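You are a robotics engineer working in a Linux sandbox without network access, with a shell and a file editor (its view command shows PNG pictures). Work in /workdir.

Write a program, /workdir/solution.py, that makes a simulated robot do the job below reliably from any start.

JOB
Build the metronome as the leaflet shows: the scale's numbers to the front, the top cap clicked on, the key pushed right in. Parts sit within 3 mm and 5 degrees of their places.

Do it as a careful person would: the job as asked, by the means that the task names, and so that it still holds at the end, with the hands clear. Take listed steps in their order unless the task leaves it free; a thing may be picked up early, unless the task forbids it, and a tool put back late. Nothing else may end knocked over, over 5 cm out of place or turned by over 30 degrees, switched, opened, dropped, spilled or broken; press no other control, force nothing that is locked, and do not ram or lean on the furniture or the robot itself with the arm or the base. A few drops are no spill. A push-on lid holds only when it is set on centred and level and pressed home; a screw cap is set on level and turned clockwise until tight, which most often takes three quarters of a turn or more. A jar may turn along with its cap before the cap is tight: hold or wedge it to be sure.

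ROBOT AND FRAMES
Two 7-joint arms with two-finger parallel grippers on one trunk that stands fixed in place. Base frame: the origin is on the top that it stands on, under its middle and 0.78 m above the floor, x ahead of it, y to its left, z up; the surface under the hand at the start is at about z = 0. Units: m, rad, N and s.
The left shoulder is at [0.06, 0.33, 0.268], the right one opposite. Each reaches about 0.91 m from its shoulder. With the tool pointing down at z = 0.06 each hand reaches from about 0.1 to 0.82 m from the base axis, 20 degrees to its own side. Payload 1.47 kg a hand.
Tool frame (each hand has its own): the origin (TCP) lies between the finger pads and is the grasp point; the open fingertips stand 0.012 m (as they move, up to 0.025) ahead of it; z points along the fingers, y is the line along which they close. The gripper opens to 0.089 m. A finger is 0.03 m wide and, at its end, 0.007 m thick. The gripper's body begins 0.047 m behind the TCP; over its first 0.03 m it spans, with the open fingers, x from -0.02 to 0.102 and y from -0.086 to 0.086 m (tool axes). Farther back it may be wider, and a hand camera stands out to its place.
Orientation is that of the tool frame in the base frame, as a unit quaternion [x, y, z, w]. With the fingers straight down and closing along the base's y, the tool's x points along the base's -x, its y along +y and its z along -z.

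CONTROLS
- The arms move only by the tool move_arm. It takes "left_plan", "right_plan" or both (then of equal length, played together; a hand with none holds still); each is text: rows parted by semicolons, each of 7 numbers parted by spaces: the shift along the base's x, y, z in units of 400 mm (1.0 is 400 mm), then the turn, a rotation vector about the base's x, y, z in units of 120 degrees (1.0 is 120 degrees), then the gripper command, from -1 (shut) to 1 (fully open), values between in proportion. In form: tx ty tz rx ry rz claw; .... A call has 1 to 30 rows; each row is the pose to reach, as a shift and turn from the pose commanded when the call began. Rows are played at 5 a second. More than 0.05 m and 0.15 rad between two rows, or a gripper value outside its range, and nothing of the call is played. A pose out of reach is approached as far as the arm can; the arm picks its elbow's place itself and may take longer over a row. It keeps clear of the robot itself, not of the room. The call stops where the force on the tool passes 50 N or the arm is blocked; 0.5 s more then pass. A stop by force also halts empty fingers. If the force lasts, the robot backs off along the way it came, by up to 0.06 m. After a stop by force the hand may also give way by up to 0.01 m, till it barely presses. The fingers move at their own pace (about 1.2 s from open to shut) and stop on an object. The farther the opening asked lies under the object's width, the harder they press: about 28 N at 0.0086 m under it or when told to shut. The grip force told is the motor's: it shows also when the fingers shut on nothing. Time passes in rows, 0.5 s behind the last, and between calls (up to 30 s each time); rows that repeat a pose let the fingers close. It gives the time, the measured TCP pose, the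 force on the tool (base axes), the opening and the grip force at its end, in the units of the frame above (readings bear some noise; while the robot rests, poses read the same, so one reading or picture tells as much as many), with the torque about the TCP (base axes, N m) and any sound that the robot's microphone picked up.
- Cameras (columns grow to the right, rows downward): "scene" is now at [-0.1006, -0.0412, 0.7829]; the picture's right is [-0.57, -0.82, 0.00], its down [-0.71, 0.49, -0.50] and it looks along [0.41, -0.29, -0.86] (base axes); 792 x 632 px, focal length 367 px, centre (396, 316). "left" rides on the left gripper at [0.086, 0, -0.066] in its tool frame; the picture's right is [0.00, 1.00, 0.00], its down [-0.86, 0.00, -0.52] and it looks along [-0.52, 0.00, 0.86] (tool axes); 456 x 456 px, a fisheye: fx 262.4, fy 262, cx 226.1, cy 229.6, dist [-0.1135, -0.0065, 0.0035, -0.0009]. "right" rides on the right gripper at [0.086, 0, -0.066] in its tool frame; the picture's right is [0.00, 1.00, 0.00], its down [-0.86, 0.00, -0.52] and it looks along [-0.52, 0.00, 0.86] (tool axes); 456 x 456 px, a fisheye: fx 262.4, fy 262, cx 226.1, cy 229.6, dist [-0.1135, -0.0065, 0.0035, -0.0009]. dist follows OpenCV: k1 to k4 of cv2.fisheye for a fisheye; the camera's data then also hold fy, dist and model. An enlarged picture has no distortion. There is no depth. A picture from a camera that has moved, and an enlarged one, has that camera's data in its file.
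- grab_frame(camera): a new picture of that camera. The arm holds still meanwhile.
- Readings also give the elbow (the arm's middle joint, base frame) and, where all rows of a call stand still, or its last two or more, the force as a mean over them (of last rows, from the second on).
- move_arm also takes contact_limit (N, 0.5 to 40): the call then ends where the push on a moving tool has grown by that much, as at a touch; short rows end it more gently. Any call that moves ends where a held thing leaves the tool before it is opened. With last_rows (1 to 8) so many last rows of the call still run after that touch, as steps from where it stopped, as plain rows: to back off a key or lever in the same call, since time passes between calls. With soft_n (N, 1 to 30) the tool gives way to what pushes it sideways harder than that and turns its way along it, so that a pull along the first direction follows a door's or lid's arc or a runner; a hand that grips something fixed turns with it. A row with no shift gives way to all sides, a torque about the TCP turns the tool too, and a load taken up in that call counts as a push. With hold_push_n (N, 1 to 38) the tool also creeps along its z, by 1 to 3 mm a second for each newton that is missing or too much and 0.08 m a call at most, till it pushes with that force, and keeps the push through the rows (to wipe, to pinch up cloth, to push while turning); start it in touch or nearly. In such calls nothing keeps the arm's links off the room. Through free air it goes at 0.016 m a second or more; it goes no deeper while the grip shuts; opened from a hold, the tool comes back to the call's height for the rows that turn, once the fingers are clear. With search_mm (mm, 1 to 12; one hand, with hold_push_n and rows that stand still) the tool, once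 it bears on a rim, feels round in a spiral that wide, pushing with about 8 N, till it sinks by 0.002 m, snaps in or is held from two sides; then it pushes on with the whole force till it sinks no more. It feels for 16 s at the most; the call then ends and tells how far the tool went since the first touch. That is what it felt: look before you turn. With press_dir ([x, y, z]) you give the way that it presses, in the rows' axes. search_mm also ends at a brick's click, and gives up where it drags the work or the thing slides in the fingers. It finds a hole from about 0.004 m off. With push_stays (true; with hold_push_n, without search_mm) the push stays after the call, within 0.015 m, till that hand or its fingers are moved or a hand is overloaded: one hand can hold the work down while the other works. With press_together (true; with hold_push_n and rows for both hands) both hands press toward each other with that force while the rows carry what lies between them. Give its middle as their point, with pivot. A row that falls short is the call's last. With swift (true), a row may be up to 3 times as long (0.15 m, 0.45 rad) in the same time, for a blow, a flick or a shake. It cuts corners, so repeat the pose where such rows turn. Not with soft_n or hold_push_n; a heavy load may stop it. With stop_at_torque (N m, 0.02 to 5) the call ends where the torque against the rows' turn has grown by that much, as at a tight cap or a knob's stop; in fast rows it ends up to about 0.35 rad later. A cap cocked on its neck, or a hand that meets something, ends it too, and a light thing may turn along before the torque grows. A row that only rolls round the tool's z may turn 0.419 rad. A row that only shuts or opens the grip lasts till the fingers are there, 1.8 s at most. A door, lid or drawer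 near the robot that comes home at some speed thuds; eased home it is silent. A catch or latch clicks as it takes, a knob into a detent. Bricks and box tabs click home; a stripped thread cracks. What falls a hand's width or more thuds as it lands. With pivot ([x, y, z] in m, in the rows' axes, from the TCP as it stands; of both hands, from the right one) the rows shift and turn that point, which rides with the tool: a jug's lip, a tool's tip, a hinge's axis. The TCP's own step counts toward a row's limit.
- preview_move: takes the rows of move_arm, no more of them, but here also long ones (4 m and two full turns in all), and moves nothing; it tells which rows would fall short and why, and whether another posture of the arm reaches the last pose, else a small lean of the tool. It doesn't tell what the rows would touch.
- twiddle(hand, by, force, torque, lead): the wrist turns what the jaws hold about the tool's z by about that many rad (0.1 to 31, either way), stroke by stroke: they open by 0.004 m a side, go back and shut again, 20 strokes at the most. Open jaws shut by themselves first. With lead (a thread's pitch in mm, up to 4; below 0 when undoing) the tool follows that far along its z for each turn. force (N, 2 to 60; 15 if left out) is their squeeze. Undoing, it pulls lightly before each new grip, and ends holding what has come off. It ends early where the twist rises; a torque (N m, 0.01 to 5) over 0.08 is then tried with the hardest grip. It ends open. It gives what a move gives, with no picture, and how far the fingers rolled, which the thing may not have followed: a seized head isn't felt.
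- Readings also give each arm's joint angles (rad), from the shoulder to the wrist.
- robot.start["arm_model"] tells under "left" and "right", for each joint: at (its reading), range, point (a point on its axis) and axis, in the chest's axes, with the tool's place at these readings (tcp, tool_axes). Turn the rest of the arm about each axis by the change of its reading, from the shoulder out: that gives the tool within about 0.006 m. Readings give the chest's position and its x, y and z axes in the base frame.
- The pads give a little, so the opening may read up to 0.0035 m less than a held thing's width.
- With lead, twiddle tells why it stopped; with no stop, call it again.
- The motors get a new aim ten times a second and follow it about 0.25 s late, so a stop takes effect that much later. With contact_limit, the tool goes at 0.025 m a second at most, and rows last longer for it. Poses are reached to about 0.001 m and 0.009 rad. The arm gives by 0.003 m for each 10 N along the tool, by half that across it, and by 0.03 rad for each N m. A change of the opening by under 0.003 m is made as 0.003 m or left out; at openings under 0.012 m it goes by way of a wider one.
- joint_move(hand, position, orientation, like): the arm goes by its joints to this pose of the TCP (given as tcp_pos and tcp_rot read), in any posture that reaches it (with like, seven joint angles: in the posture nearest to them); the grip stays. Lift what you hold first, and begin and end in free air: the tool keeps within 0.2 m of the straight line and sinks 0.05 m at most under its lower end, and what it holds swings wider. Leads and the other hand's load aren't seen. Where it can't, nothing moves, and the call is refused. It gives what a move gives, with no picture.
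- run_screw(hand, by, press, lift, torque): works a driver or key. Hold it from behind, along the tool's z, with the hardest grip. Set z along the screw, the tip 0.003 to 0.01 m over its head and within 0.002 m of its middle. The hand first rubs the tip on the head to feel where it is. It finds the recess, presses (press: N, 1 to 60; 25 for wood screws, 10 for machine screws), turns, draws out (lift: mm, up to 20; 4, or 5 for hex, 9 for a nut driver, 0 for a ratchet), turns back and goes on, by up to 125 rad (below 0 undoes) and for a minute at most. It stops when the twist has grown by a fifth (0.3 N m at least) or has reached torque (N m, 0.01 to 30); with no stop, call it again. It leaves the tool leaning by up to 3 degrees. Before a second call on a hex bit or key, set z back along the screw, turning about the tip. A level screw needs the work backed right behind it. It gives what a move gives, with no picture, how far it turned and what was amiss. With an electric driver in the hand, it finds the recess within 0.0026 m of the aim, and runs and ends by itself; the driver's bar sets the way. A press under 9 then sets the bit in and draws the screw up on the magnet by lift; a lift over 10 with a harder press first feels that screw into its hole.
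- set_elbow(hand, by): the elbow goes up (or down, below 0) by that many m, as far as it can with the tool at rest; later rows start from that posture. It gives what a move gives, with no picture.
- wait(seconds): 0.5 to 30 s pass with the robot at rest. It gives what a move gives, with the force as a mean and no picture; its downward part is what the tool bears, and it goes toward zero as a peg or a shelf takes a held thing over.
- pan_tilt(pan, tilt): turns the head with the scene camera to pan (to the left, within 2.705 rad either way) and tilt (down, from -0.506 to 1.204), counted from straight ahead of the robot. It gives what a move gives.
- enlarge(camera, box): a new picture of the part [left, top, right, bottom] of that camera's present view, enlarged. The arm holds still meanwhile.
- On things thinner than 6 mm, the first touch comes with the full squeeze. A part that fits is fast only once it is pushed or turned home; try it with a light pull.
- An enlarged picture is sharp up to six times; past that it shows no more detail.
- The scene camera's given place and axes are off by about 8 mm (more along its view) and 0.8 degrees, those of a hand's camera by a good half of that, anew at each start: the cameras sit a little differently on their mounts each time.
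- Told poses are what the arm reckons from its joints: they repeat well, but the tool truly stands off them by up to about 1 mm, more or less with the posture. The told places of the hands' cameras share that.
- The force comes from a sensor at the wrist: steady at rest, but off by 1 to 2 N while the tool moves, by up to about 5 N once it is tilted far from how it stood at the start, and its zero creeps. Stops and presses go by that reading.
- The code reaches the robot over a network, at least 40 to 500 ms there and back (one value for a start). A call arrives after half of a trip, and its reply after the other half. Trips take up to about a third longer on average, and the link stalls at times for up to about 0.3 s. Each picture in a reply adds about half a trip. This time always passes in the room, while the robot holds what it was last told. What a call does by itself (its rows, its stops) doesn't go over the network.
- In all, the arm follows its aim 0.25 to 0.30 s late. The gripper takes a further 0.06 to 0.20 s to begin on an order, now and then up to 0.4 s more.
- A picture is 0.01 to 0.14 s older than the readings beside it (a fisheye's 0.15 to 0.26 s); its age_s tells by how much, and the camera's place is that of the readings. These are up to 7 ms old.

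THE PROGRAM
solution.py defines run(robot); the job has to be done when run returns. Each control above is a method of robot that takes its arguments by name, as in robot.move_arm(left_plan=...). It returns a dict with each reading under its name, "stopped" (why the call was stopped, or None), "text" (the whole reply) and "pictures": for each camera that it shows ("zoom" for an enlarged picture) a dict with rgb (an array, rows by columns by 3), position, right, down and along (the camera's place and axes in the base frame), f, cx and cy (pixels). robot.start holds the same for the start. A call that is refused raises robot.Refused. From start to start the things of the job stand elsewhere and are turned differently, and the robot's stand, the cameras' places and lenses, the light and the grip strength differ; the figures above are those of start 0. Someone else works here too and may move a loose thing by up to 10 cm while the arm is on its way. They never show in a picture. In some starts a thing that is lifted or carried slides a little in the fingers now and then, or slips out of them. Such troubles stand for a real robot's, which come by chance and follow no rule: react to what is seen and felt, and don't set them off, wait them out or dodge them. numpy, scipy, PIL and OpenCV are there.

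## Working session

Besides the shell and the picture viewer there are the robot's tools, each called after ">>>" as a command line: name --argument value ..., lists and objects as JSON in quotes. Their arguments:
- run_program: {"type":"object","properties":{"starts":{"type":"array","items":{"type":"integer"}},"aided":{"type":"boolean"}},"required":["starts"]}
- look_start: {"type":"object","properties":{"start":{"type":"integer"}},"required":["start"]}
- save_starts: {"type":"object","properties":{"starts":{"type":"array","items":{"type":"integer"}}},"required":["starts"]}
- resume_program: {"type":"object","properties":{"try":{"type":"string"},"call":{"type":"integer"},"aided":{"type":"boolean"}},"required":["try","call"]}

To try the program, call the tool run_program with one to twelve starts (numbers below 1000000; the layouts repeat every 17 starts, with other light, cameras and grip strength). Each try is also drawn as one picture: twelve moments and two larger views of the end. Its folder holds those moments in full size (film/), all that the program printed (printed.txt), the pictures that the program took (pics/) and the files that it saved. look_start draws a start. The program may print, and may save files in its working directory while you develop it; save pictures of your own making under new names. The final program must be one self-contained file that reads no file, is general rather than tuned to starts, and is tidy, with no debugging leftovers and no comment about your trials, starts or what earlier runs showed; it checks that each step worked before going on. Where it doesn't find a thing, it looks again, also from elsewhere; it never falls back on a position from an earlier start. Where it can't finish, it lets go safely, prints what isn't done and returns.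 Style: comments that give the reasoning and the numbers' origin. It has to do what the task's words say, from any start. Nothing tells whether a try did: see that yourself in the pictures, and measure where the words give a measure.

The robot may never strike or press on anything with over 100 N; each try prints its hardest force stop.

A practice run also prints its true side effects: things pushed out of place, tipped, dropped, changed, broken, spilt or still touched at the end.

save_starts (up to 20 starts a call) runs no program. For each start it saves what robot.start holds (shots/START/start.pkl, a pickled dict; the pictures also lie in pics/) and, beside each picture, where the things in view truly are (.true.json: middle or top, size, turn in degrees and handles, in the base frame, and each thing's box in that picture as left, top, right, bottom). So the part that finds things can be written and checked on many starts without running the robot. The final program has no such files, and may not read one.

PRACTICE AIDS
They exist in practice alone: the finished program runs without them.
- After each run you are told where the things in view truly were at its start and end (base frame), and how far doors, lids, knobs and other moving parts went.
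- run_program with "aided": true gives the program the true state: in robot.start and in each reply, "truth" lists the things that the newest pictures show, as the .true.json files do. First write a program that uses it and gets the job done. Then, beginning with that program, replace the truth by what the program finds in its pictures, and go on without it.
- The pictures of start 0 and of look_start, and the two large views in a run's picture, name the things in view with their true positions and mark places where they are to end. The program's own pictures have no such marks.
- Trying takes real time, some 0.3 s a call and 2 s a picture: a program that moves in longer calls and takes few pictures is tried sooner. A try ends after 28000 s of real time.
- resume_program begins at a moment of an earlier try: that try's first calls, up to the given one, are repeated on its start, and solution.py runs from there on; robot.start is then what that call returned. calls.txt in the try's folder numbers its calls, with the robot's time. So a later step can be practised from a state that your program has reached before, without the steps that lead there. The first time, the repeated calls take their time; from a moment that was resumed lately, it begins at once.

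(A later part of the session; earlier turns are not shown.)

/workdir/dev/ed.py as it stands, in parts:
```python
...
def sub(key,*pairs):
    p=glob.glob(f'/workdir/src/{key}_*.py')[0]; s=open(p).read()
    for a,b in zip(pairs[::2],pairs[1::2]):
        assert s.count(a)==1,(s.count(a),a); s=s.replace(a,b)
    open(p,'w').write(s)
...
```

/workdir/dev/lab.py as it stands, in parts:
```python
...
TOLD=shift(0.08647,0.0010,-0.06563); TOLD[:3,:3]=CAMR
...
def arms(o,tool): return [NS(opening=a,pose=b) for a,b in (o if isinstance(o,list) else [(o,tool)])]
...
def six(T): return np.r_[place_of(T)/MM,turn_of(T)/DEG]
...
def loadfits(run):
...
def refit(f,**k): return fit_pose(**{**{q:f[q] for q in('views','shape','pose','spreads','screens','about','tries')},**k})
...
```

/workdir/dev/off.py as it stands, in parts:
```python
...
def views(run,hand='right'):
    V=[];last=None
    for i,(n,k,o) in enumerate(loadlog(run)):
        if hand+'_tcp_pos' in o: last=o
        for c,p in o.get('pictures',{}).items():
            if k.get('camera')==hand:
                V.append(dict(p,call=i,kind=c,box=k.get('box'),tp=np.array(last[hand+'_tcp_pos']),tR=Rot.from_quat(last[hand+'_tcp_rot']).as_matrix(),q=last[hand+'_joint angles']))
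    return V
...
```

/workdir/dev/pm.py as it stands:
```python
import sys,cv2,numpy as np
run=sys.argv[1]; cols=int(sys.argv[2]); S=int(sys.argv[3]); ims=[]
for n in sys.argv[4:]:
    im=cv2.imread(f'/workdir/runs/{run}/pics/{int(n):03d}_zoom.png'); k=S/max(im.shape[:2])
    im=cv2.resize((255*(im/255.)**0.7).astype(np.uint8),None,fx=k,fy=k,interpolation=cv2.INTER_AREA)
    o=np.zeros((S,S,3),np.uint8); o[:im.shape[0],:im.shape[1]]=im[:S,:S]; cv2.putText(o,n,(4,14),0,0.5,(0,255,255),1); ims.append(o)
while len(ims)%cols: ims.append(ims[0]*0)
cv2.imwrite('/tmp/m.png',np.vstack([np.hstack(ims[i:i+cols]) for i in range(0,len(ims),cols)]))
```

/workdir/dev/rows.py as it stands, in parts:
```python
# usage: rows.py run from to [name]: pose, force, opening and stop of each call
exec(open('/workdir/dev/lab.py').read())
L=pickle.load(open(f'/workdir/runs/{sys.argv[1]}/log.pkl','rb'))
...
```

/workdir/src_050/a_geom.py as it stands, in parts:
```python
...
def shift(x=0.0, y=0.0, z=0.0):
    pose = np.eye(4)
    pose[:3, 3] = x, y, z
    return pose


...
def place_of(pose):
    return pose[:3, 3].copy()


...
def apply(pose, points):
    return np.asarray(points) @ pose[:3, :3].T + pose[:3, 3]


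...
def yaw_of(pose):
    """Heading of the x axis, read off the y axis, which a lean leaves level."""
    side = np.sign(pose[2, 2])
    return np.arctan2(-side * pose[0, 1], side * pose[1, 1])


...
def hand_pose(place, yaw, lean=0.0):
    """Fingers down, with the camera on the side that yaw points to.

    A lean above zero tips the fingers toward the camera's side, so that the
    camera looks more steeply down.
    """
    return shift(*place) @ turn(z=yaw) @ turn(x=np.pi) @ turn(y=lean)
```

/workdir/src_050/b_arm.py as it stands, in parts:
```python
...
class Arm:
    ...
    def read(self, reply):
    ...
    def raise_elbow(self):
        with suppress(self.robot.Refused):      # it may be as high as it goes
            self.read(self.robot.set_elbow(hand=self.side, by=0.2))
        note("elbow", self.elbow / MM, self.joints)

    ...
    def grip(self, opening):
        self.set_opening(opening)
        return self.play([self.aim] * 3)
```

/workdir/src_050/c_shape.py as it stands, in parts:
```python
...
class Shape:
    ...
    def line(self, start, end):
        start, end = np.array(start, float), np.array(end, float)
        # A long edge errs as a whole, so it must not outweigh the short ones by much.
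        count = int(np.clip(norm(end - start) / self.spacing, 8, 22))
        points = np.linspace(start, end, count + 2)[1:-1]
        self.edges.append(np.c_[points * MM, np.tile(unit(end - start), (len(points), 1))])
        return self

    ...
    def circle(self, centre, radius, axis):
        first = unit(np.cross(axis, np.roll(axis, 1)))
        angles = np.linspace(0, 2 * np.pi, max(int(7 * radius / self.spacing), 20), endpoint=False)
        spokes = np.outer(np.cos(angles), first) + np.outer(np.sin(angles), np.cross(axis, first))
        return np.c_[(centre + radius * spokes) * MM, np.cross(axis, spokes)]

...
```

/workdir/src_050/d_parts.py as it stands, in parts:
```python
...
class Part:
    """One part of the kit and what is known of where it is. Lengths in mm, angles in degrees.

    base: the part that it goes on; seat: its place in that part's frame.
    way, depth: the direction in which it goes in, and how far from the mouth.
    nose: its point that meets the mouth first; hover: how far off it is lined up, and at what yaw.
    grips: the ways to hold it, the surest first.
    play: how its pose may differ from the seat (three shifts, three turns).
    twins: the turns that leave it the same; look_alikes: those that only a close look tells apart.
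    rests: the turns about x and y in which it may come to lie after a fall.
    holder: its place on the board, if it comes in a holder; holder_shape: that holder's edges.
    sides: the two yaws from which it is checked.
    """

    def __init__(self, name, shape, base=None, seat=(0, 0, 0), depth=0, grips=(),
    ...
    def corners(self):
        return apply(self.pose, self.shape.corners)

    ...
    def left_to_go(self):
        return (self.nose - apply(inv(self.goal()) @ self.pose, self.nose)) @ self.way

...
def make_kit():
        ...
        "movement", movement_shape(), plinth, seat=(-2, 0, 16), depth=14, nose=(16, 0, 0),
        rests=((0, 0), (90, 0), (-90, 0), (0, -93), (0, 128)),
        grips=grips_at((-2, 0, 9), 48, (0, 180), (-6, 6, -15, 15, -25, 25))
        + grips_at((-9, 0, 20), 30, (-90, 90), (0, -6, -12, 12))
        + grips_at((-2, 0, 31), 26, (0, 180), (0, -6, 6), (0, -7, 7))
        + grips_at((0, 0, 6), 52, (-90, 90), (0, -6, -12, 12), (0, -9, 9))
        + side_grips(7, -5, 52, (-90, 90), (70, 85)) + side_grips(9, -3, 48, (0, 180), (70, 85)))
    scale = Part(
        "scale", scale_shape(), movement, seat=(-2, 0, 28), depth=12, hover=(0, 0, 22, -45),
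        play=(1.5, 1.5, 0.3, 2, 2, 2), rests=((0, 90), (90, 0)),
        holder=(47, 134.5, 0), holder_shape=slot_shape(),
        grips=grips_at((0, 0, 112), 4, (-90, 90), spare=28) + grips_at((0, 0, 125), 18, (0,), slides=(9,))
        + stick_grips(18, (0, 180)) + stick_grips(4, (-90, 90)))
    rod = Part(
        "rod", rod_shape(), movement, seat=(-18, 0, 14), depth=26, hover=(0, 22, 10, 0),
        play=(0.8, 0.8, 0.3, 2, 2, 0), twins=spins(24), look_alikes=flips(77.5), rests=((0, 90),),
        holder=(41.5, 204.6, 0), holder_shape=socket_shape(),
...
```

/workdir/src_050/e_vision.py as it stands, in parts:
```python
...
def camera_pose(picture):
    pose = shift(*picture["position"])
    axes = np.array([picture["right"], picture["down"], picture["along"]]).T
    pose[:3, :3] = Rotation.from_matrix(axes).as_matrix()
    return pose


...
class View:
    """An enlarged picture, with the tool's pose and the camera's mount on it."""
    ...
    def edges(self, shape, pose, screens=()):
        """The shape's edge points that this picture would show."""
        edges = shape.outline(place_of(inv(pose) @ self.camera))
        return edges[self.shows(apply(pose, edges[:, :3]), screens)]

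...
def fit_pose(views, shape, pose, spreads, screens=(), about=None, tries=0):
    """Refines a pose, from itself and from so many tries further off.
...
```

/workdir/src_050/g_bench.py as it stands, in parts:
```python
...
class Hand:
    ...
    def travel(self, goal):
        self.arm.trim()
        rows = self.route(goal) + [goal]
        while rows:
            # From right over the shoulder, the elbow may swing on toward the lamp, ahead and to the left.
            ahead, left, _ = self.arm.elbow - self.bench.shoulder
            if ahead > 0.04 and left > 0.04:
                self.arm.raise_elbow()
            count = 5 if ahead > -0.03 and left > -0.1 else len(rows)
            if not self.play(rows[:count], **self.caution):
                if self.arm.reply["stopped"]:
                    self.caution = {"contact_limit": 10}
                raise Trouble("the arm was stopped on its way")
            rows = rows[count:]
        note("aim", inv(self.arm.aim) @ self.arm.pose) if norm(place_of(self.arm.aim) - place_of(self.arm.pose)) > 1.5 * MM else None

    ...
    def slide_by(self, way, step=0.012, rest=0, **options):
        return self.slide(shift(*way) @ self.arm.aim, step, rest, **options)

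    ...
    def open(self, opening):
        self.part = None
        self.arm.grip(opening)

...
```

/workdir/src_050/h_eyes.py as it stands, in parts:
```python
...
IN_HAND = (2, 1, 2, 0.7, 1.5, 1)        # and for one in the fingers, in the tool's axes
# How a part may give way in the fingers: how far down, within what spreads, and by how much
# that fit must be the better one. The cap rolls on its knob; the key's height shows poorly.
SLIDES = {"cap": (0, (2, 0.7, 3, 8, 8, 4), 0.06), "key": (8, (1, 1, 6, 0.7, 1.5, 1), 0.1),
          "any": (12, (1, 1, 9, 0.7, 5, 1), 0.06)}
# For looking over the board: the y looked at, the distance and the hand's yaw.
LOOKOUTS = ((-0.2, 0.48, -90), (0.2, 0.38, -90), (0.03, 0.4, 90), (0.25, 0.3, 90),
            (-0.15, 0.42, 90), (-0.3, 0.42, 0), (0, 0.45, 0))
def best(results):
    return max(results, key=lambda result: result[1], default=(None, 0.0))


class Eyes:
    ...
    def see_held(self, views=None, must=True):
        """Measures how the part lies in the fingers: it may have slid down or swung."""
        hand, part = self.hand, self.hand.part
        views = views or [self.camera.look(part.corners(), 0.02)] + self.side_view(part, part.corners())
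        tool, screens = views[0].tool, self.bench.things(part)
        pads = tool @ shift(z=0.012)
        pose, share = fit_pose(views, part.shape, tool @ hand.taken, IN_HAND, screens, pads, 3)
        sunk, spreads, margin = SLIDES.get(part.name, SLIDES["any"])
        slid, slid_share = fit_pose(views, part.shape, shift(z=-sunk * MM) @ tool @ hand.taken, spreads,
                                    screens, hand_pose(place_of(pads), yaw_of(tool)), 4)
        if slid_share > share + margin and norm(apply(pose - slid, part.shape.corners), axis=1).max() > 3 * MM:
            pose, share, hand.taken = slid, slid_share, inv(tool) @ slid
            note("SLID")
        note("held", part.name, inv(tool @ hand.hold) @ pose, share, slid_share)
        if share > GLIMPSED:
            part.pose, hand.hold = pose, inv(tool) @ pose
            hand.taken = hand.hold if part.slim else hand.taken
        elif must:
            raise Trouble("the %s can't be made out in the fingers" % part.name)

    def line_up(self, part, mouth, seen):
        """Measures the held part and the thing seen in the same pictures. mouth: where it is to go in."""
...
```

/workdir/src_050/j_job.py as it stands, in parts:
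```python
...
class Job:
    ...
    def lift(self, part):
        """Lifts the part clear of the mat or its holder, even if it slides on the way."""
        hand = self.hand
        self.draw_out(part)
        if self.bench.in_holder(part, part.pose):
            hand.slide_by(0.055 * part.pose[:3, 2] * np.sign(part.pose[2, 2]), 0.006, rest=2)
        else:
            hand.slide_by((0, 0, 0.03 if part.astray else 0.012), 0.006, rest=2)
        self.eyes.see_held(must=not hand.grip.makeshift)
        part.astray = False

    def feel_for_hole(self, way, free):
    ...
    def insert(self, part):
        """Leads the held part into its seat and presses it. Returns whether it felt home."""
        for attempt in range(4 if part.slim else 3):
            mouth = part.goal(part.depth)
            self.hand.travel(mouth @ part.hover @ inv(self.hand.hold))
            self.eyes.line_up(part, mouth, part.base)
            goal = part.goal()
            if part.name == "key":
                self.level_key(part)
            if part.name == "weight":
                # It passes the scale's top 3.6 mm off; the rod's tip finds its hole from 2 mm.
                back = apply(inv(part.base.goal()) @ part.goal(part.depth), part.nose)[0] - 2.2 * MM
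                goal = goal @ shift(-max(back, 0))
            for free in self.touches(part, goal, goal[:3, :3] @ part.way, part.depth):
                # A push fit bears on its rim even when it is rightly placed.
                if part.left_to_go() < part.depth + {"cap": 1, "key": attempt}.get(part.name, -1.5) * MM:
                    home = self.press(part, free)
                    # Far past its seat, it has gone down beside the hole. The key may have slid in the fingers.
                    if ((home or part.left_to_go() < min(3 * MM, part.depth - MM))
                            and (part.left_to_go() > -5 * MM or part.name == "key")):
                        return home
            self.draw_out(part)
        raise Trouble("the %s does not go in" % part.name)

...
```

>>> resume_program --try "051_start2010" --call 72

```text
start 2010: the program ran to its end; ended at 185 s after 0 calls; force stops 0; side effects: met scale is still touched; picture: runs/055_start2010/film.png
truly, at the start (base frame, m): clockwork movement middle [0.219, -0.022, 0.028], turned 157.0 degrees; tempo scale middle [0.309, -0.175, 0.083], turned -90.0 degrees; pendulum rod middle [0.302, -0.103, 0.086], turned -90.0 degrees; sliding weight middle [0.252, -0.09, 0.016], turned -81.0 degrees; pyramid case middle [0.271, -0.485, 0.1], turned -96.0 degrees; winding key middle [0.211, -0.601, 0.022], turned -90.0 degrees; top cap middle [0.296, -0.595, 0.022], turned -90.0 degrees; rechargeable battery middle [0.565, -0.473, 0.547], turned -75.0 degrees; leaflet middle [0.45, -0.31, 0.154], turned -90.0 degrees; buttons jar middle [0.55, -0.56, 0.584], turned -143.0 degrees; mug middle [0.588, -0.119, 0.588], turned -95.0 degrees; desk calculator clear button middle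 [0.561, -0.341, 0.561], slid to -0.0 (shut 0.0, open 0.003); desk calculator one button middle [0.556, -0.316, 0.561], slid to -0.0 (shut 0.0, open 0.003); desk calculator four button middle [0.551, -0.29, 0.561], slid to -0.0 (shut 0.0, open 0.003); ultrasonic cleaner lid middle [0.497, -0.66, 0.124], turned to -0.0 degrees (shut 0.0, open 100.0); desk calculator zero button middle [0.586, -0.336, 0.561], slid to -0.0 (shut 0.0, open 0.003)
truly, at the end (base frame, m): clockwork movement middle [0.257, -0.311, 0.044], turned -89.0 degrees; tempo scale middle [0.254, -0.3, 0.127], turned -91.0 degrees; pendulum rod middle [0.302, -0.103, 0.086], turned -90.0 degrees; sliding weight middle [0.252, -0.09, 0.016], turned -81.0 degrees; pyramid case middle [0.271, -0.485, 0.1], turned -96.0 degrees; winding key middle [0.211, -0.601, 0.022], turned -90.0 degrees; top cap middle [0.296, -0.595, 0.022], turned -90.0 degrees; metronome plinth middle [0.259, -0.31, 0.023], turned -90.0 degrees; leaflet middle [0.45, -0.31, 0.154], turned -90.0 degrees; project board middle [0.259, -0.31, 0.019], turned -90.0 degrees; rechargeable battery middle [0.566, 0.128, 0.547], turned -91.0 degrees; battery tester middle [0.577, 0.042, 0.563], turned 9.0 degrees; battery tester contact spring middle [0.561, 0.01, 0.574], slid to -0.0 (shut 0.0, open 0.002); cell phone middle [0.581, 0.018, 0.545], turned -73.0 degrees; battery tester test button middle [0.6, 0.025, 0.576], slid to -0.0 (shut 0.0, open 0.003); ultrasonic cleaner lid middle [0.497, -0.66, 0.124], turned to -0.0 degrees (shut 0.0, open 100.0)
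truly, parts that move: desk calculator clear button slides from 0 (shut) to 3 (open) mm: -0 at the start, -0 to -0 on the way, -0 at the end; desk calculator one button slides from 0 (shut) to 3 (open) mm: -0 at the start, -0 to -0 on the way, -0 at the end; desk calculator four button slides from 0 (shut) to 3 (open) mm: -0 at the start, -0 to -0 on the way, -0 at the end; ultrasonic cleaner lid turns from 0 (shut) to 100 (open) degrees: -0 at the start, -0 to -0 on the way, -0 at the end; desk calculator zero button slides from 0 (shut) to 3 (open) mm: -0 at the start, -0 to -0 on the way, -0 at the end; desk calculator two button slides from 0 (shut) to 3 (open) mm: -0 at the start, -0 to -0 on the way, -0 at the end; ultrasonic cleaner start button slides from 0 (shut) to 3 (open) mm: -0 at the start, -0 to -0 on the way, -0 at the end; desk calculator seven button slides from 0 (shut) to 3 (open) mm: -0 at the start, -0 to -0 on the way, -0 at the end
[0.2572, -0.3096, 0.2212] [0.708, 0.705, -0.025, 0.035] [0.4, 1.1, 0.5] 0.0035 stopped in row 3 (right hand): the force on the tool changed by as much as was asked; the commanded pose now lies on the row's line, as far along as the tool got None
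```

>>> resume_program --try "051_start2010" --call 80

```text
start 2010: the program ran to its end; ended at 200 s after 0 calls; force stops 0; side effects: met scale is still touched; picture: runs/056_start2010/film.png
truly, at the start (base frame, m): clockwork movement middle [0.219, -0.022, 0.028], turned 157.0 degrees; tempo scale middle [0.309, -0.175, 0.083], turned -90.0 degrees; pendulum rod middle [0.302, -0.103, 0.086], turned -90.0 degrees; sliding weight middle [0.252, -0.09, 0.016], turned -81.0 degrees; pyramid case middle [0.271, -0.485, 0.1], turned -96.0 degrees; winding key middle [0.211, -0.601, 0.022], turned -90.0 degrees; top cap middle [0.296, -0.595, 0.022], turned -90.0 degrees; rechargeable battery middle [0.565, -0.473, 0.547], turned -75.0 degrees; leaflet middle [0.45, -0.31, 0.154], turned -90.0 degrees; buttons jar middle [0.55, -0.56, 0.584], turned -143.0 degrees; mug middle [0.588, -0.119, 0.588], turned -95.0 degrees; desk calculator clear button middle [0.561, -0.341, 0.561], slid to -0.0 (shut 0.0, open 0.003); desk calculator one button middle [0.556, -0.316, 0.561], slid to -0.0 (shut 0.0, open 0.003); desk calculator four button middle [0.551, -0.29, 0.561], slid to -0.0 (shut 0.0, open 0.003); ultrasonic cleaner lid middle [0.497, -0.66, 0.124], turned to -0.0 degrees (shut 0.0, open 100.0); desk calculator zero button middle [0.586, -0.336, 0.561], slid to -0.0 (shut 0.0, open 0.003)
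truly, at the end (base frame, m): clockwork movement middle [0.257, -0.311, 0.044], turned -89.0 degrees; tempo scale middle [0.259, -0.3, 0.127], turned -89.0 degrees; pendulum rod middle [0.302, -0.103, 0.086], turned -90.0 degrees; sliding weight middle [0.252, -0.09, 0.016], turned -81.0 degrees; pyramid case middle [0.271, -0.485, 0.1], turned -96.0 degrees; winding key middle [0.211, -0.601, 0.022], turned -90.0 degrees; top cap middle [0.296, -0.595, 0.022], turned -90.0 degrees; metronome plinth middle [0.259, -0.31, 0.023], turned -90.0 degrees; project board middle [0.259, -0.31, 0.019], turned -90.0 degrees; leaflet middle [0.45, -0.31, 0.154], turned -90.0 degrees; rechargeable battery middle [0.566, 0.128, 0.547], turned -91.0 degrees; battery tester middle [0.577, 0.042, 0.563], turned 9.0 degrees; battery tester contact spring middle [0.561, 0.01, 0.574], slid to -0.0 (shut 0.0, open 0.002); cell phone middle [0.581, 0.018, 0.545], turned -73.0 degrees; battery tester test button middle [0.6, 0.025, 0.576], slid to -0.0 (shut 0.0, open 0.003); charging pad cord middle [0.626, -0.176, 0.029]
truly, parts that move: desk calculator clear button slides from 0 (shut) to 3 (open) mm: -0 at the start, -0 to -0 on the way, -0 at the end; desk calculator one button slides from 0 (shut) to 3 (open) mm: -0 at the start, -0 to -0 on the way, -0 at the end; desk calculator four button slides from 0 (shut) to 3 (open) mm: -0 at the start, -0 to -0 on the way, -0 at the end; ultrasonic cleaner lid turns from 0 (shut) to 100 (open) degrees: -0 at the start, -0 to -0 on the way, -0 at the end; desk calculator zero button slides from 0 (shut) to 3 (open) mm: -0 at the start, -0 to -0 on the way, -0 at the end; battery tester contact spring slides from 0 (shut) to 2 (open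) mm: -0 at the start, -0 to -0 on the way, -0 at the end; battery tester test button slides from 0 (shut) to 3 (open) mm: -0 at the start, -0 to -0 on the way, -0 at the end
[0.2548, -0.3062, 0.2212] [0.699, 0.704, -0.064, 0.111] [0.5, 0.9, 2.6] 0.0035 None None
```

```bash
cd /workdir && python dev/pm.py 052_start2010 5 320 85 86 88 90 91 && cp /tmp/m.png /tmp/a.png && python dev/pm.py 051_start2010 5 320 85 86 88 90 91 81 81 97 98 99 && python -c "
import cv2,numpy as np
cv2.imwrite('/tmp/m2.png',np.vstack([cv2.imread('/tmp/a.png'),cv2.imread('/tmp/m.png')]))"; for n in 088 090 097 098; do cat runs/051_start2010/pics/${n}_zoom.json; echo; done; for n in 088 090; do cat runs/052_start2010/pics/${n}_zoom.json; echo; done; sed -n 1,60p src/d_parts.py
```

```text
{"position": [0.3171, -0.2512, 0.2884], "right": [0.7011, -0.713, 0.0028], "down": [-0.6092, -0.597, 0.5221], "along": [-0.3706, -0.3677, -0.8529], "f": 432.7, "cx": 227.9, "cy": 182.7, "age_s": 0.216}
{"position": [0.1737, 0.2486, 0.5032], "right": [0.0034, 0.8202, -0.5721], "down": [0.8567, 0.2926, 0.4247], "along": [0.5157, -0.4916, -0.7017], "f": 788.9, "cx": 626.3, "cy": 626.3, "age_s": 0.207}
{"position": [0.3219, -0.2464, 0.2861], "right": [0.7061, -0.708, 0.0124], "down": [-0.5758, -0.564, 0.5919], "along": [-0.4121, -0.425, -0.8059], "f": 427.0, "cx": 233.7, "cy": 210.6, "age_s": 0.226}
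{"position": [0.1737, 0.2486, 0.5032], "right": [0.0032, 0.8202, -0.5721], "down": [0.8567, 0.2928, 0.4247], "along": [0.5158, -0.4915, -0.7017], "f": 800.5, "cx": 628.8, "cy": 631.1, "age_s": 0.197}
{"position": [0.317, -0.2508, 0.2877], "right": [0.6971, -0.717, -0.0001], "down": [-0.6149, -0.5979, 0.5142], "along": [-0.3688, -0.3584, -0.8577], "f": 430.2, "cx": 226.0, "cy": 173.5, "age_s": 0.232}
{"position": [0.1738, 0.249, 0.5027], "right": [0.0047, 0.8193, -0.5732], "down": [0.8563, 0.2928, 0.4255], "along": [0.5165, -0.4929, -0.7002], "f": 800.5, "cx": 628.8, "cy": 631.1, "age_s": 0.206}


# The kit's measures, in mm, come from calibrated close-ups of the parts. Each
# part's frame has its origin under its middle (the key's on its axis) and is
# turned as in the finished metronome: x to the back, y to the left, z up. The
# board's frame is the plinth's, on top of the mat.

def plinth_shape():
    shape = Shape(3.0).block((-59.8, 59.8), (-59.8, 59.8), (0.5, 15.9), with_foot=True)
    for y in (-1, 1):
        shape.ring((14, 16 * y, 30), 1.7).barrel((14, 16 * y, 16), (14, 16 * y, 28), 3)
        for x in (-1, 1):
            shape.loop(rectangle((39 * x, 45 * x), (39 * y, 45 * y), 21))
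            shape.screen((39 * x, 45 * x), (39 * y, 45 * y), (16, 21))
    for x in (-83.5, 83.5):                 # the mat's borders beside the plinth
        shape.line((x, -110, 0), (x, 110, 0))
    return shape


def movement_shape():
    shape = Shape().block((-26, 26), (-24, 24), (0, 13.9))
    shape.block((-10, 6), (-24, 24), (14, 27.9)).block((-10, 6), (-12.9, 12.9), (28, 39.9))
    shape.loop(rectangle((-4.5, 0.4), (-9.6, 9.6), 40))
    shape.ring((16, -16, 13.9), 3.5).ring((16, 16, 13.9), 3.5)
    shape.ring((-18, 0, 39.7), 6).ring((-18, 0, 39.7), 2.6)
    return shape.barrel((-18, 0, 14), (-18, 0, 39.5), 6)


def scale_shape():
    return Shape().block((-1.9, 1.9), (-8.9, 8.9), (0.1, 149.9), with_foot=True)


def rod_shape():
    shape = Shape(1.0).barrel((0, 0, 0), (0, 0, 85), 2.2).barrel((0, 0, 89), (0, 0, 153), 2.2)
    shape.barrel((0, 0, 85), (0, 0, 89), 5).ring((0, 0, 85.1), 5).ring((0, 0, 89), 5)
    return shape.ring((0, 0, 155), 1).ring((0, 0, 2), 2.2)


def weight_shape():
    shape = Shape().barrel((0, 0, 0), (0, 0, 16), 10.4)
    return shape.ring((0, 0, 16), 10.3).ring((0, 0, 15.9), 2.9).ring((0, 0, 0), 10.3)


def case_shape():
    foot, top = rectangle((-54, 54), (-54, 54), 0), rectangle((-37.3, 11.3), (-24, 24), 184)
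    shape = Shape(4.0).frustum(foot, top, with_foot=True)
    shape.loop(rectangle((-31.3, 5.3), (-18.1, 18.1), 184))
    shape.loop([(-50.8, 42.2, 36), (-50.8, -42.2, 36), (-38.1, -19.3, 176), (-38.1, 19.3, 176)])
    return shape.loop([(-11, -49.2, 30), (3, -49.2, 30), (3, -51.4, 16), (-11, -51.4, 16)])


def cap_shape():
    shape = Shape().block((-26, 26), (-25.7, 25.7), (3.6, 10.2), with_foot=True)
    shape.block((-17.6, 17.6), (-17.6, 17.6), (3.4, 0))
    shape.screen((-4.5, 4.5), (-4.5, 4.5), (10.2, 27))
    return shape.ring((0, 0, 24.5), 8.7).barrel((0, 0, 20), (0, 0, 24.5), 8.7)


def key_shape():
    shape = Shape().block((-1.8, 1.8), (-36, -19), (-11.8, 11.8), with_foot=True)
```

View /tmp/m2.png

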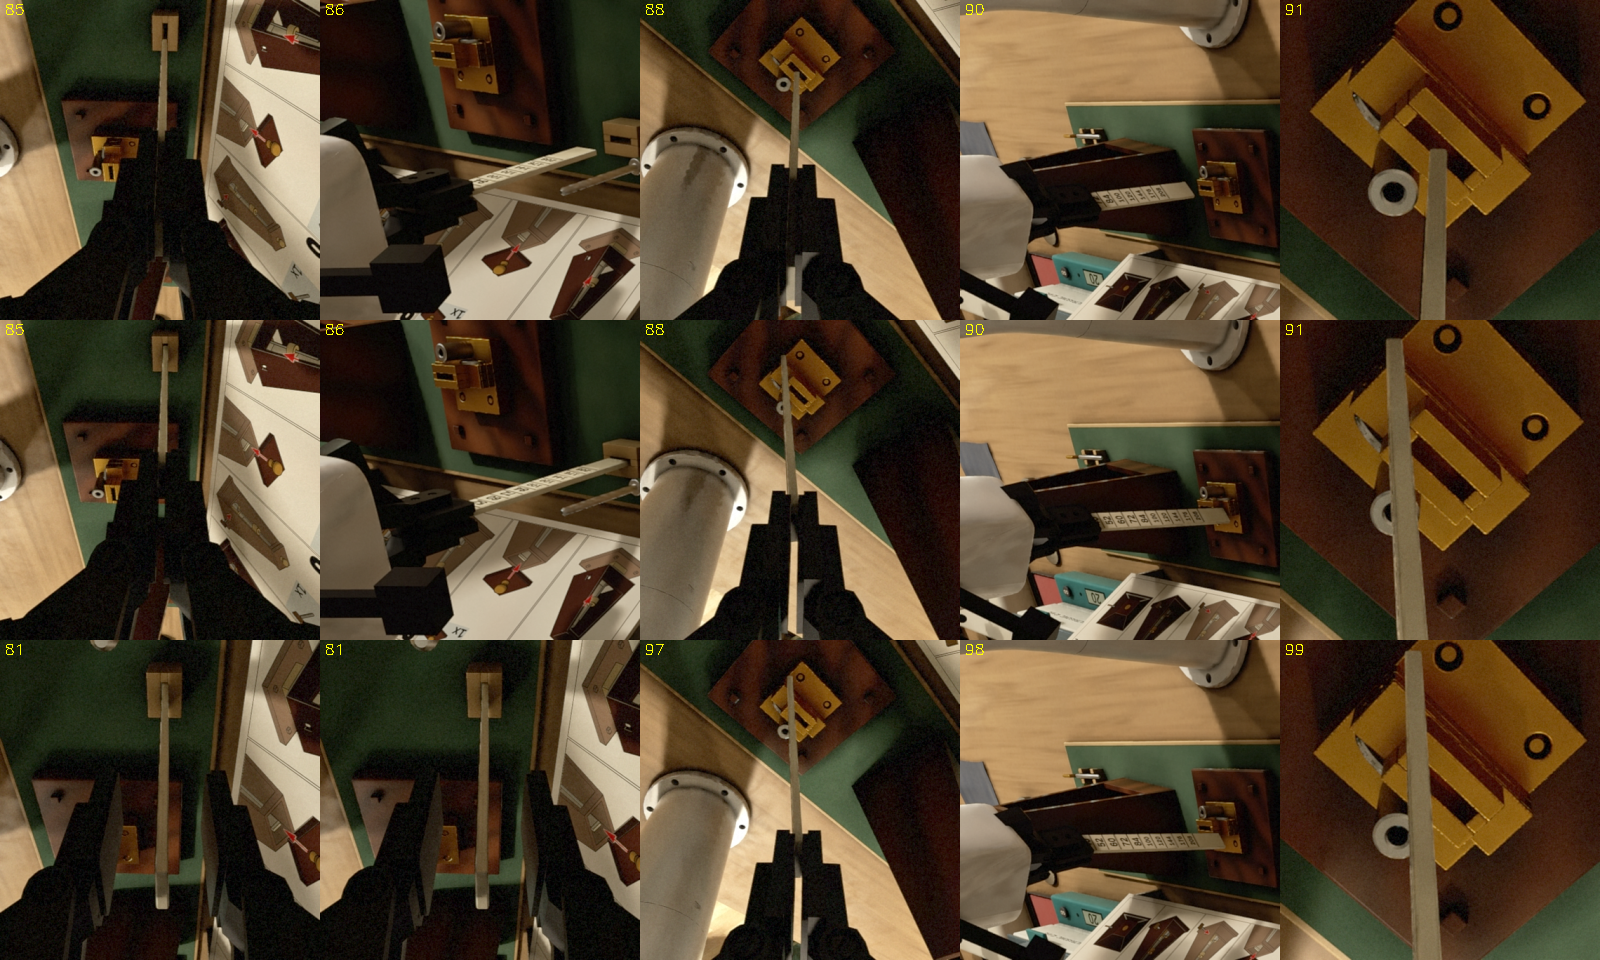

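```bash
cd /workdir && cat > /tmp/el.py <<'E'
import pickle,glob,numpy as np,cv2
P=[]
for r in sorted(glob.glob('runs/04[3-9]*/log.pkl')+glob.glob('runs/05*/log.pkl')):
    L=pickle.load(open(r,'rb')); 
    pr=open(r.replace('log.pkl','printed.txt')).read(); clean='Trying' not in pr
    for i,(n,k,o) in enumerate(L):
        if 'right_elbow' in o and n!='enlarge':
            P.append((*o['right_elbow'],clean,i,*o['right_tcp_pos']))
            if 'would meet' in o['text']: print(r,i,o['right_elbow'],o['right_tcp_pos'],[l for l in o['text'].split('\n') if 'would meet' in l][0][60:160])
P=np.array(P); np.save('/tmp/el.npy',P); print(len(P))
im=np.full((700,1400,3),255,np.uint8)
for clean in (0,1):
  for p in P[P[:,3]==clean]:
    a,l,z=p[0]-0.06,p[1]+0.33,p[2]-0.268
    c=(200,0,0) if clean else (0,0,255)
    cv2.circle(im,(int(350-l*1000),int(350-a*1000)),2,c,-1); cv2.circle(im,(int(1050-l*1000),int(450-z*1000)),2,c,-1)
for g in range(-3,4):
    for x0 in (350,1050): cv2.line(im,(x0+g*100,0),(x0+g*100,700),(0,0,0) if g==0 else (200,200,200))
    cv2.line(im,(0,350+g*100),(1400,350+g*100),(200,200,200))
cv2.imwrite('/tmp/m.png',im)
c=P[(P[:,3]==1)&(P[:,1]>-0.25)]; print(np.unique(c[:,4]))
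E
python /tmp/el.py
```

```text
8240
[  0.   1.   2.   3.   4.   5.   6.   7.   8.  17.  18.  19.  20.  21.
  22.  23.  24.  25.  30.  32.  39.  40.  61.  64.  67.  72.  73.  74.
  80.  82.  83.  85.  89.  93.  94.  95.  96.  97.  98.  99. 100. 101.
 102. 103. 104. 105. 106. 107. 116. 128. 132. 137. 140. 141. 176. 188.
 200. 202. 206. 208. 211. 218. 220. 223. 237. 241. 244. 248. 250. 255.
 257. 258. 260. 261. 278. 282. 288. 298. 312. 315. 330. 351.]
```

View /tmp/m.png

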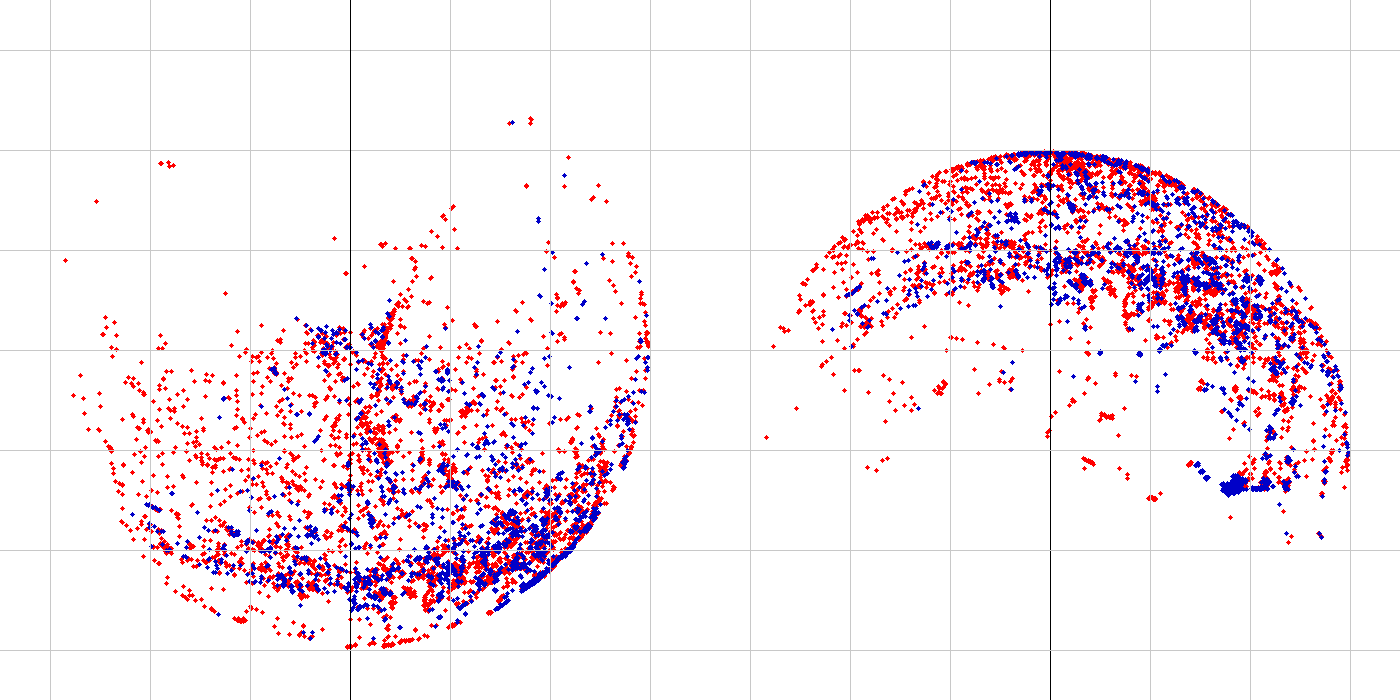

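```bash
cd /workdir && cat dev/ed.py && cat > /tmp/sl.py <<'E'
exec(open('/workdir/dev/lab.py').read())
import json,time
F=loadfits('052_start2010')
def pic(n):
    p=json.load(open(f'/workdir/runs/051_start2010/pics/{n:03d}_zoom.json')); p['rgb']=cv2.imread(f'/workdir/runs/051_start2010/pics/{n:03d}_zoom.png')[:,:,::-1].copy(); return p
def scan(views,shape,pose,screens,pads):
    out=[]
    for d in range(0,45,4):
        q,s=fit_pose(views,shape,pose@shift(z=-d*MM),IN_HAND,screens,pads)
        n=sum(len(v.edges(shape,q,screens)) for v in views)
        out.append('%d:%.1f %.2f %d'%(d,(inv(pose)@q)[2,3]/MM,s,(s-0.3)*n))
    print('   ',' | '.join(out))
for call,pics in ((66,(85,86)),(70,(88,90,91)),(70,(97,98,99))):
    fs=[f for f in F if f['call']==call and f['name']=='scale']
    f=fs[0]; taken=inv(f['views'][0].tool)@f['pose']
    tool=camera_pose(pic(pics[0]))@inv(TOLD); views=[]
    for v,n in zip(f['views'],pics):
        o=[(a,tool if abs(a-0.0035)<0.001 else b) for a,b in v.opening]
        views.append(View(pic(n),v.tool if v.from_side else tool,v.mount,arms(o,tool)))
    for vs,tl in ((f['views'],f['views'][0].tool),(views,tool)):
        pads=tl@shift(z=0.012)
        a=fit_pose(vs,f['shape'],tl@taken,IN_HAND,f['screens'],pads,3)
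        print(call,six(inv(tl@taken)@a[0]),a[1])
        for sunk in (12,30):
            b=fit_pose(vs,f['shape'],shift(z=-sunk*MM)@tl@taken,SLIDES['any'][1],f['screens'],hand_pose(place_of(pads),yaw_of(tl)),4)
            print('  ',sunk,six(inv(tl@taken)@b[0]),b[1])
            a=b if b[1]>a[1]+0.06 else a
        t=time.time(); scan(vs,f['shape'],a[0],f['screens'],pads); print(time.time()-t)
E
python /tmp/sl.py; grep -h -A1 SLID runs/*/notes.txt | grep held | cut -c1-90
```

```text
import glob
def sub(key,*pairs):
    p=glob.glob(f'/workdir/src/{key}_*.py')[0]; s=open(p).read()
    for a,b in zip(pairs[::2],pairs[1::2]):
        assert s.count(a)==1,(s.count(a),a); s=s.replace(a,b)
    open(p,'w').write(s)
def between(key,a,b,new):
    p=glob.glob(f'/workdir/src/{key}_*.py')[0]; s=open(p).read()
    i=s.index(a); j=s.index(b,i+1) if b else len(s)
    open(p,'w').write(s[:i]+new+s[j:])
66 [-0.45  0.3   0.76 -0.13  0.12 -0.21] 0.7694393275785415
   12 [-0.46  0.21  0.55 -0.02  0.13 -0.21] 0.7732594125173126
   30 [ -0.49   0.87 -34.68   0.09   0.15  -0.28] 0.7167639050941051
    0:0.3 0.78 62 | 4:-1.9 0.77 62 | 8:-7.9 0.68 53 | 12:-10.8 0.66 51 | 16:-15.3 0.63 48 | 20:-19.7 0.64 50 | 24:-22.6 0.65 53 | 28:-28.0 0.64 54 | 32:-33.3 0.69 64 | 36:-35.4 0.70 65 | 40:-39.5 0.67 50 | 44:-43.8 0.66 50
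0.32750749588012695
66 [-0.7   1.87 -0.97  0.16  0.21 -0.24] 0.6856493906185861
   12 [ -0.72   0.7  -31.83   0.01   0.19  -0.3 ] 0.7831121255666397
   30 [ -0.73   0.55 -32.24   0.02   0.2   -0.29] 0.7912846733506989
    0:-0.2 0.80 80 | 4:-3.1 0.77 77 | 8:-8.4 0.76 63 | 12:-12.0 0.72 59 | 16:-15.6 0.69 57 | 20:-19.0 0.69 58 | 24:-23.5 0.67 56 | 28:-28.1 0.61 53 | 32:-31.0 0.63 55 | 36:-36.0 0.61 52 | 40:-40.3 0.61 50 | 44:-42.8 0.59 47
0.3163936138153076
70 [-0.03 -0.01  0.25  0.05 -0.2  -0.29] 0.7722526443217259
   12 [-0.04  0.    0.26  0.05 -0.18 -0.29] 0.7773924952364804
   30 [ -0.01   0.26 -36.56   0.11  -0.09  -0.17] 0.6856353313616196
    0:0.1 0.77 92 | 4:-1.2 0.76 90 | 8:-7.7 0.60 61 | 12:-11.8 0.57 57 | 16:-15.7 0.57 58 | 20:-20.3 0.55 55 | 24:-23.8 0.64 58 | 28:-28.2 0.67 65 | 32:-31.7 0.63 58 | 36:-36.1 0.67 62 | 40:-39.8 0.64 59 | 44:-43.6 0.66 60
0.44037580490112305
70 [-0.97  6.    0.08  1.89  0.09 -0.14] 0.28471707561587006
   12 [-3.22 13.3  -6.24  5.79  0.91  0.04] 0.42241899783601855
   30 [ -5.84  18.27 -35.9    6.63   1.47   0.06] 0.4295252103534832
    0:0.0 0.43 27 | 4:-3.6 0.39 18 | 8:-7.5 0.39 19 | 12:-11.8 0.38 18 | 16:-15.9 0.36 13 | 20:-20.2 0.41 24 | 24:-23.2 0.37 15 | 28:-27.3 0.39 19 | 32:-31.5 0.40 22 | 36:-35.6 0.37 16 | 40:-39.1 0.35 12 | 44:-43.0 0.37 17
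0.46053600311279297
70 [-0.03 -0.01  0.25  0.05 -0.2  -0.29] 0.7722526443217259
   12 [-0.04  0.    0.26  0.05 -0.18 -0.29] 0.7773924952364804
   30 [ -0.01   0.26 -36.56   0.11  -0.09  -0.17] 0.6856353313616196
    0:0.1 0.77 92 | 4:-1.2 0.76 90 | 8:-7.7 0.60 61 | 12:-11.8 0.57 57 | 16:-15.7 0.57 58 | 20:-20.3 0.55 55 | 24:-23.8 0.64 58 | 28:-28.2 0.67 65 | 32:-31.7 0.63 58 | 36:-36.1 0.67 62 | 40:-39.8 0.64 59 | 44:-43.6 0.66 60
0.4329092502593994
70 [-5.42  2.65  0.13  0.91  1.83  0.32] 0.3149612112901365
   12 [ -1.9   34.04 -35.25  12.65   0.44  -0.41] 0.4226832354874565
   30 [ -3.27  35.56 -37.93  12.23   0.54  -0.16] 0.36277482482437845
    0:0.0 0.47 39 | 4:-3.8 0.38 19 | 8:-8.9 0.35 10 | 12:-11.6 0.38 22 | 16:-15.8 0.35 13 | 20:-20.3 0.38 17 | 24:-23.1 0.38 20 | 28:-27.1 0.33 7 | 32:-32.1 0.35 12 | 36:-35.1 0.34 8 | 40:-39.9 0.29 -1 | 44:-44.9 0.31 1
0.47588062286376953
209 held key [0.3 1.2 -4.1 4.1 -0.1 0.4] 0.62 0.62
240 held cap [-0.8 0.9 -0.4 2.0 1.1 0.1] 0.64 0.64
72 held scale [-0.5 9.3 -13.4 3.1 0.1 0.2] 0.83 0.83
101 held rod [-27.3 1.2 -13.7 0.7 10.1 -0.2] 0.57 0.57
82 held rod [-6.4 -0.3 -18.9 -0.3 4.1 0.0] 0.48 0.48
112 held rod [-3.7 -0.4 -14.4 -0.0 2.0 -0.1] 0.59 0.59
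71 held scale [-0.5 0.8 -27.5 0.4 0.4 -0.3] 0.75 0.75
179 held case [-0.4 0.1 -4.0 0.1 0.1 0.0] 0.80 0.80
235 held key [-0.1 -0.3 -10.8 -0.1 0.1 0.0] 0.61 0.61
278 held case [-9.4 -2.3 -7.2 -0.7 4.1 0.8] 0.58 0.58
58 held scale [-0.1 -0.5 -15.2 -0.2 0.1 -0.4] 0.69 0.69
409 held key [0.5 0.4 -11.6 0.1 -0.1 -0.2] 0.66 0.66
416 held key [0.2 0.4 -13.8 0.0 -0.1 -0.0] 0.65 0.65
164 held case [0.1 0.6 -10.9 0.2 0.1 0.2] 0.75 0.75
191 held case [-0.1 -0.1 -0.4 -0.0 -0.1 -0.0] 0.77 0.77
164 held case [-0.2 -0.5 -5.0 0.0 -0.4 -0.0] 0.76 0.76
199 held case [-0.2 -0.2 -4.6 -0.0 0.1 -0.0] 0.76 0.76
101 held rod [-0.9 -0.9 -18.8 -0.3 1.3 -0.1] 0.59 0.59
132 held rod [1.5 0.3 -31.4 0.1 -0.4 -0.1] 0.42 0.42
269 held cap [-3.8 6.6 -3.7 9.9 6.1 -0.7] 0.49 0.49
302 held cap [-1.3 0.6 -23.1 0.9 1.0 -0.0] 0.54 0.54
102 held rod [-1.4 -1.3 -34.9 -0.2 1.4 -0.1] 0.66 0.66
257 held key [0.1 -0.2 -8.3 -0.1 0.1 0.0] 0.67 0.67
297 held cap [2.3 2.4 0.9 6.4 -3.7 -1.2] 0.56 0.56
300 held cap [-1.0 -3.2 -0.5 -6.1 4.7 1.3] 0.70 0.70
203 held cap [4.2 0.6 2.3 0.9 -8.9 4.8] 0.63 0.63
237 held cap [0.6 1.5 -0.6 3.8 -1.8 -1.0] 0.51 0.51
240 held cap [-0.3 -2.9 0.0 -4.4 2.4 1.0] 0.70 0.70
97 held rod [-1.7 -0.6 -10.7 -0.4 1.2 0.1] 0.66 0.66
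226 held cap [-1.2 -1.2 0.4 -3.1 3.4 0.2] 0.70 0.70
159 held weight [0.5 -0.4 -3.4 -0.0 -0.8 0.0] 0.46 0.46
196 held case [0.5 0.6 -6.6 0.2 -0.3 -0.2] 0.74 0.74
260 held key [-0.1 -0.2 -10.3 -0.1 0.1 -0.0] 0.52 0.52
260 held key [-0.3 -0.2 -12.2 -0.3 0.0 0.2] 0.74 0.74
```

```bash
cd /workdir && cat > /tmp/sl2.py <<'E'
exec(open('/workdir/dev/lab.py').read())
import os
runs=sorted(os.path.basename(os.path.dirname(p)) for p in glob.glob('/workdir/runs/0[3-5]*/fits.pkl'))
runs=[r for r in runs if r[:3]>='036'][int(sys.argv[1])::2]
for run in runs:
    try: F=loadfits(run)
    except Exception as e: print(run,e); continue
    for f,g in zip(F,F[1:]):
        if f['name'] in('scale','rod') and tuple(f['spreads'])==IN_HAND and tuple(g['spreads'])==SLIDES['any'][1]:
            d=lambda r:norm(apply(f['out'][0]-r[0],f['shape'].corners),axis=1).max()/MM
            h=refit(g,pose=shift(z=-0.018)@g['pose'])
            print(run,f['call'],f['name'],len(f['views']),'%.2f | %.1f %.3f | %.1f %.3f'%(f['out'][1],d(g['out']),g['out'][1]-f['out'][1],d(h),h[1]-f['out'][1]),flush=True)
E
(timeout 560 python /tmp/sl2.py 0 > /tmp/s0.txt &  timeout 560 python /tmp/sl2.py 1 > /tmp/s1.txt; wait); cat /tmp/s0.txt /tmp/s1.txt | wc -l; cat /tmp/s0.txt /tmp/s1.txt | awk '($7>3 && $8>-0.02)||($10>3 && $11>-0.02)' | sort -k3,3 -k1,1
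```

```text
221
038_start42 102 rod 2 0.29 | 34.7 0.366 | 35.0 0.358
046_start572 97 rod 2 0.42 | 8.1 0.241 | 8.3 0.235
```

```bash
cd /workdir && cat /tmp/s0.txt /tmp/s1.txt | awk '($7>3 && $8>-0.07)||($10>3 && $11>-0.07)' | sort -k3,3 -k11,11n | tail -22; cat /tmp/s0.txt /tmp/s1.txt | awk '{print $3,$4,$5}' | sort -k1,1 -k3,3n | awk '{c[$1]++; if(c[$1]<=8) print}'; cat /tmp/s0.txt /tmp/s1.txt | cut -d' ' -f1 | sort -u | wc -l
```

```text
046_start572 97 rod 2 0.42 | 8.1 0.241 | 8.3 0.235
038_start42 102 rod 2 0.29 | 34.7 0.366 | 35.0 0.358
038_start43 98 scale 2 0.73 | 0.4 -0.001 | 35.2 -0.061
038_start41 69 scale 2 0.75 | 0.1 0.000 | 33.8 -0.059
038_start36 65 scale 2 0.74 | 0.2 -0.001 | 36.1 -0.054
049_start1048 110 scale 2 0.76 | 0.6 0.008 | 35.5 -0.054
052_start2010 66 scale 2 0.77 | 0.5 0.004 | 35.5 -0.053
038_start35 102 scale 2 0.66 | 2.7 -0.037 | 35.1 -0.049
050_start1001 93 scale 2 0.79 | 0.7 0.001 | 36.0 -0.049
050_start1031 63 scale 2 0.71 | 2.9 0.025 | 32.3 -0.038
046_start419 100 scale 2 0.68 | 2.2 -0.012 | 34.7 -0.034
index out of
index out of
index out of
rod 2 0.29
rod 2 0.42
rod 2 0.45
rod 2 0.46
rod 2 0.48
rod 3 0.48
rod 2 0.50
rod 2 0.50
scale 2 0.66
scale 2 0.66
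scale 2 0.68
scale 2 0.69
scale 2 0.70
scale 2 0.70
scale 2 0.70
scale 3 0.70
45
```

```bash
cd /workdir && cat > /tmp/e.py <<'E'
exec(open('/workdir/dev/ed.py').read())
sub('h','''# How a part may give way in the fingers: how far down, within what spreads, and by how much
# that fit must be the better one. The cap rolls on its knob; the key's height shows poorly.
SLIDES = {"cap": (0, (2, 0.7, 3, 8, 8, 4), 0.06), "key": (8, (1, 1, 6, 0.7, 1.5, 1), 0.1),
          "any": (12, (1, 1, 9, 0.7, 5, 1), 0.06)}
''','''# How a part may give way in the fingers: how far down, within what spreads, and by how much
# that fit must be the better one. The cap rolls on its knob; the key's height shows poorly;
# the scale's long edges fit at any height, so that only its foot tells.
SLIDES = {"cap": ([0], (2, 0.7, 3, 8, 8, 4), 0.06), "key": ([8], (1, 1, 6, 0.7, 1.5, 1), 0.1),
          "scale": ([12, 30], (1, 1, 9, 0.7, 5, 1), 0.01), "any": ([12], (1, 1, 9, 0.7, 5, 1), 0.06)}
''','''        sunk, spreads, margin = SLIDES.get(part.name, SLIDES["any"])
        slid, slid_share = fit_pose(views, part.shape, shift(z=-sunk * MM) @ tool @ hand.taken, spreads,
                                    screens, hand_pose(place_of(pads), yaw_of(tool)), 4)
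''','''        depths, spreads, margin = SLIDES.get(part.name, SLIDES["any"])
        slid, slid_share = best(fit_pose(views, part.shape, shift(z=-depth * MM) @ tool @ hand.taken, spreads,
                                         screens, hand_pose(place_of(pads), yaw_of(tool)), 4) for depth in depths)
''')
sub('j','''        self.eyes.see_held(must=not hand.grip.makeshift)
        part.astray = False
''','''        height = part.corners()[:, 2].min()
        self.eyes.see_held(must=not hand.grip.makeshift)
        slid = height - part.corners()[:, 2].min()
        if slid > 5 * MM:
            hand.slide_by((0, 0, slid), 0.006)
        part.astray = False
''','''            self.eyes.line_up(part, mouth, part.base)
            goal = part.goal()
''','''            self.eyes.line_up(part, mouth, part.base)
            if part.left_to_go() < part.depth + 4 * MM:     # it has slid down on the way
                continue
            goal = part.goal()
''')
sub('d','depth=12, hover=(0, 0, 22, -45),','depth=12, hover=(18, 0, 22, -45),',
'''    nose: its point that meets the mouth first; hover: how far off it is lined up, and at what yaw.
''','''    nose: its point that meets the mouth first.
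    hover: how far off it is lined up, and at what yaw; a stick has room to slide down there.
''')
sub('g','''            # From right over the shoulder, the elbow may swing on toward the lamp, ahead and to the left.
            ahead, left, _ = self.arm.elbow - self.bench.shoulder
            if ahead > 0.04 and left > 0.04:
                self.arm.raise_elbow()
            count = 5 if ahead > -0.03 and left > -0.1 else len(rows)
''','''            # The elbow may drift toward the head's post, 0.28 m to the left, or, quickly from
            # right over the shoulder, toward the lamp, ahead and to the left.
            ahead, left, _ = self.arm.elbow - self.bench.shoulder
            if left > (0.04 if ahead > 0.04 else 0.21):
                self.arm.raise_elbow()
            count = 5 if left > (-0.1 if ahead > -0.03 else 0.12) else 15
''')
E
python /tmp/e.py; python dev/pm.py 051_start2010 6 260 157 159 163 165 167 170 180 210 214 216 218 220 282 284 286 288 292 294; cat > solution.py <<'E'
def run(robot):
    s=robot.set_elbow(hand="right",by=0.2)
    print(s["right_tcp_pos"], s["right_elbow"], s["right_joint angles"], s.get("stopped"))
E
```

```text
(no output)
```

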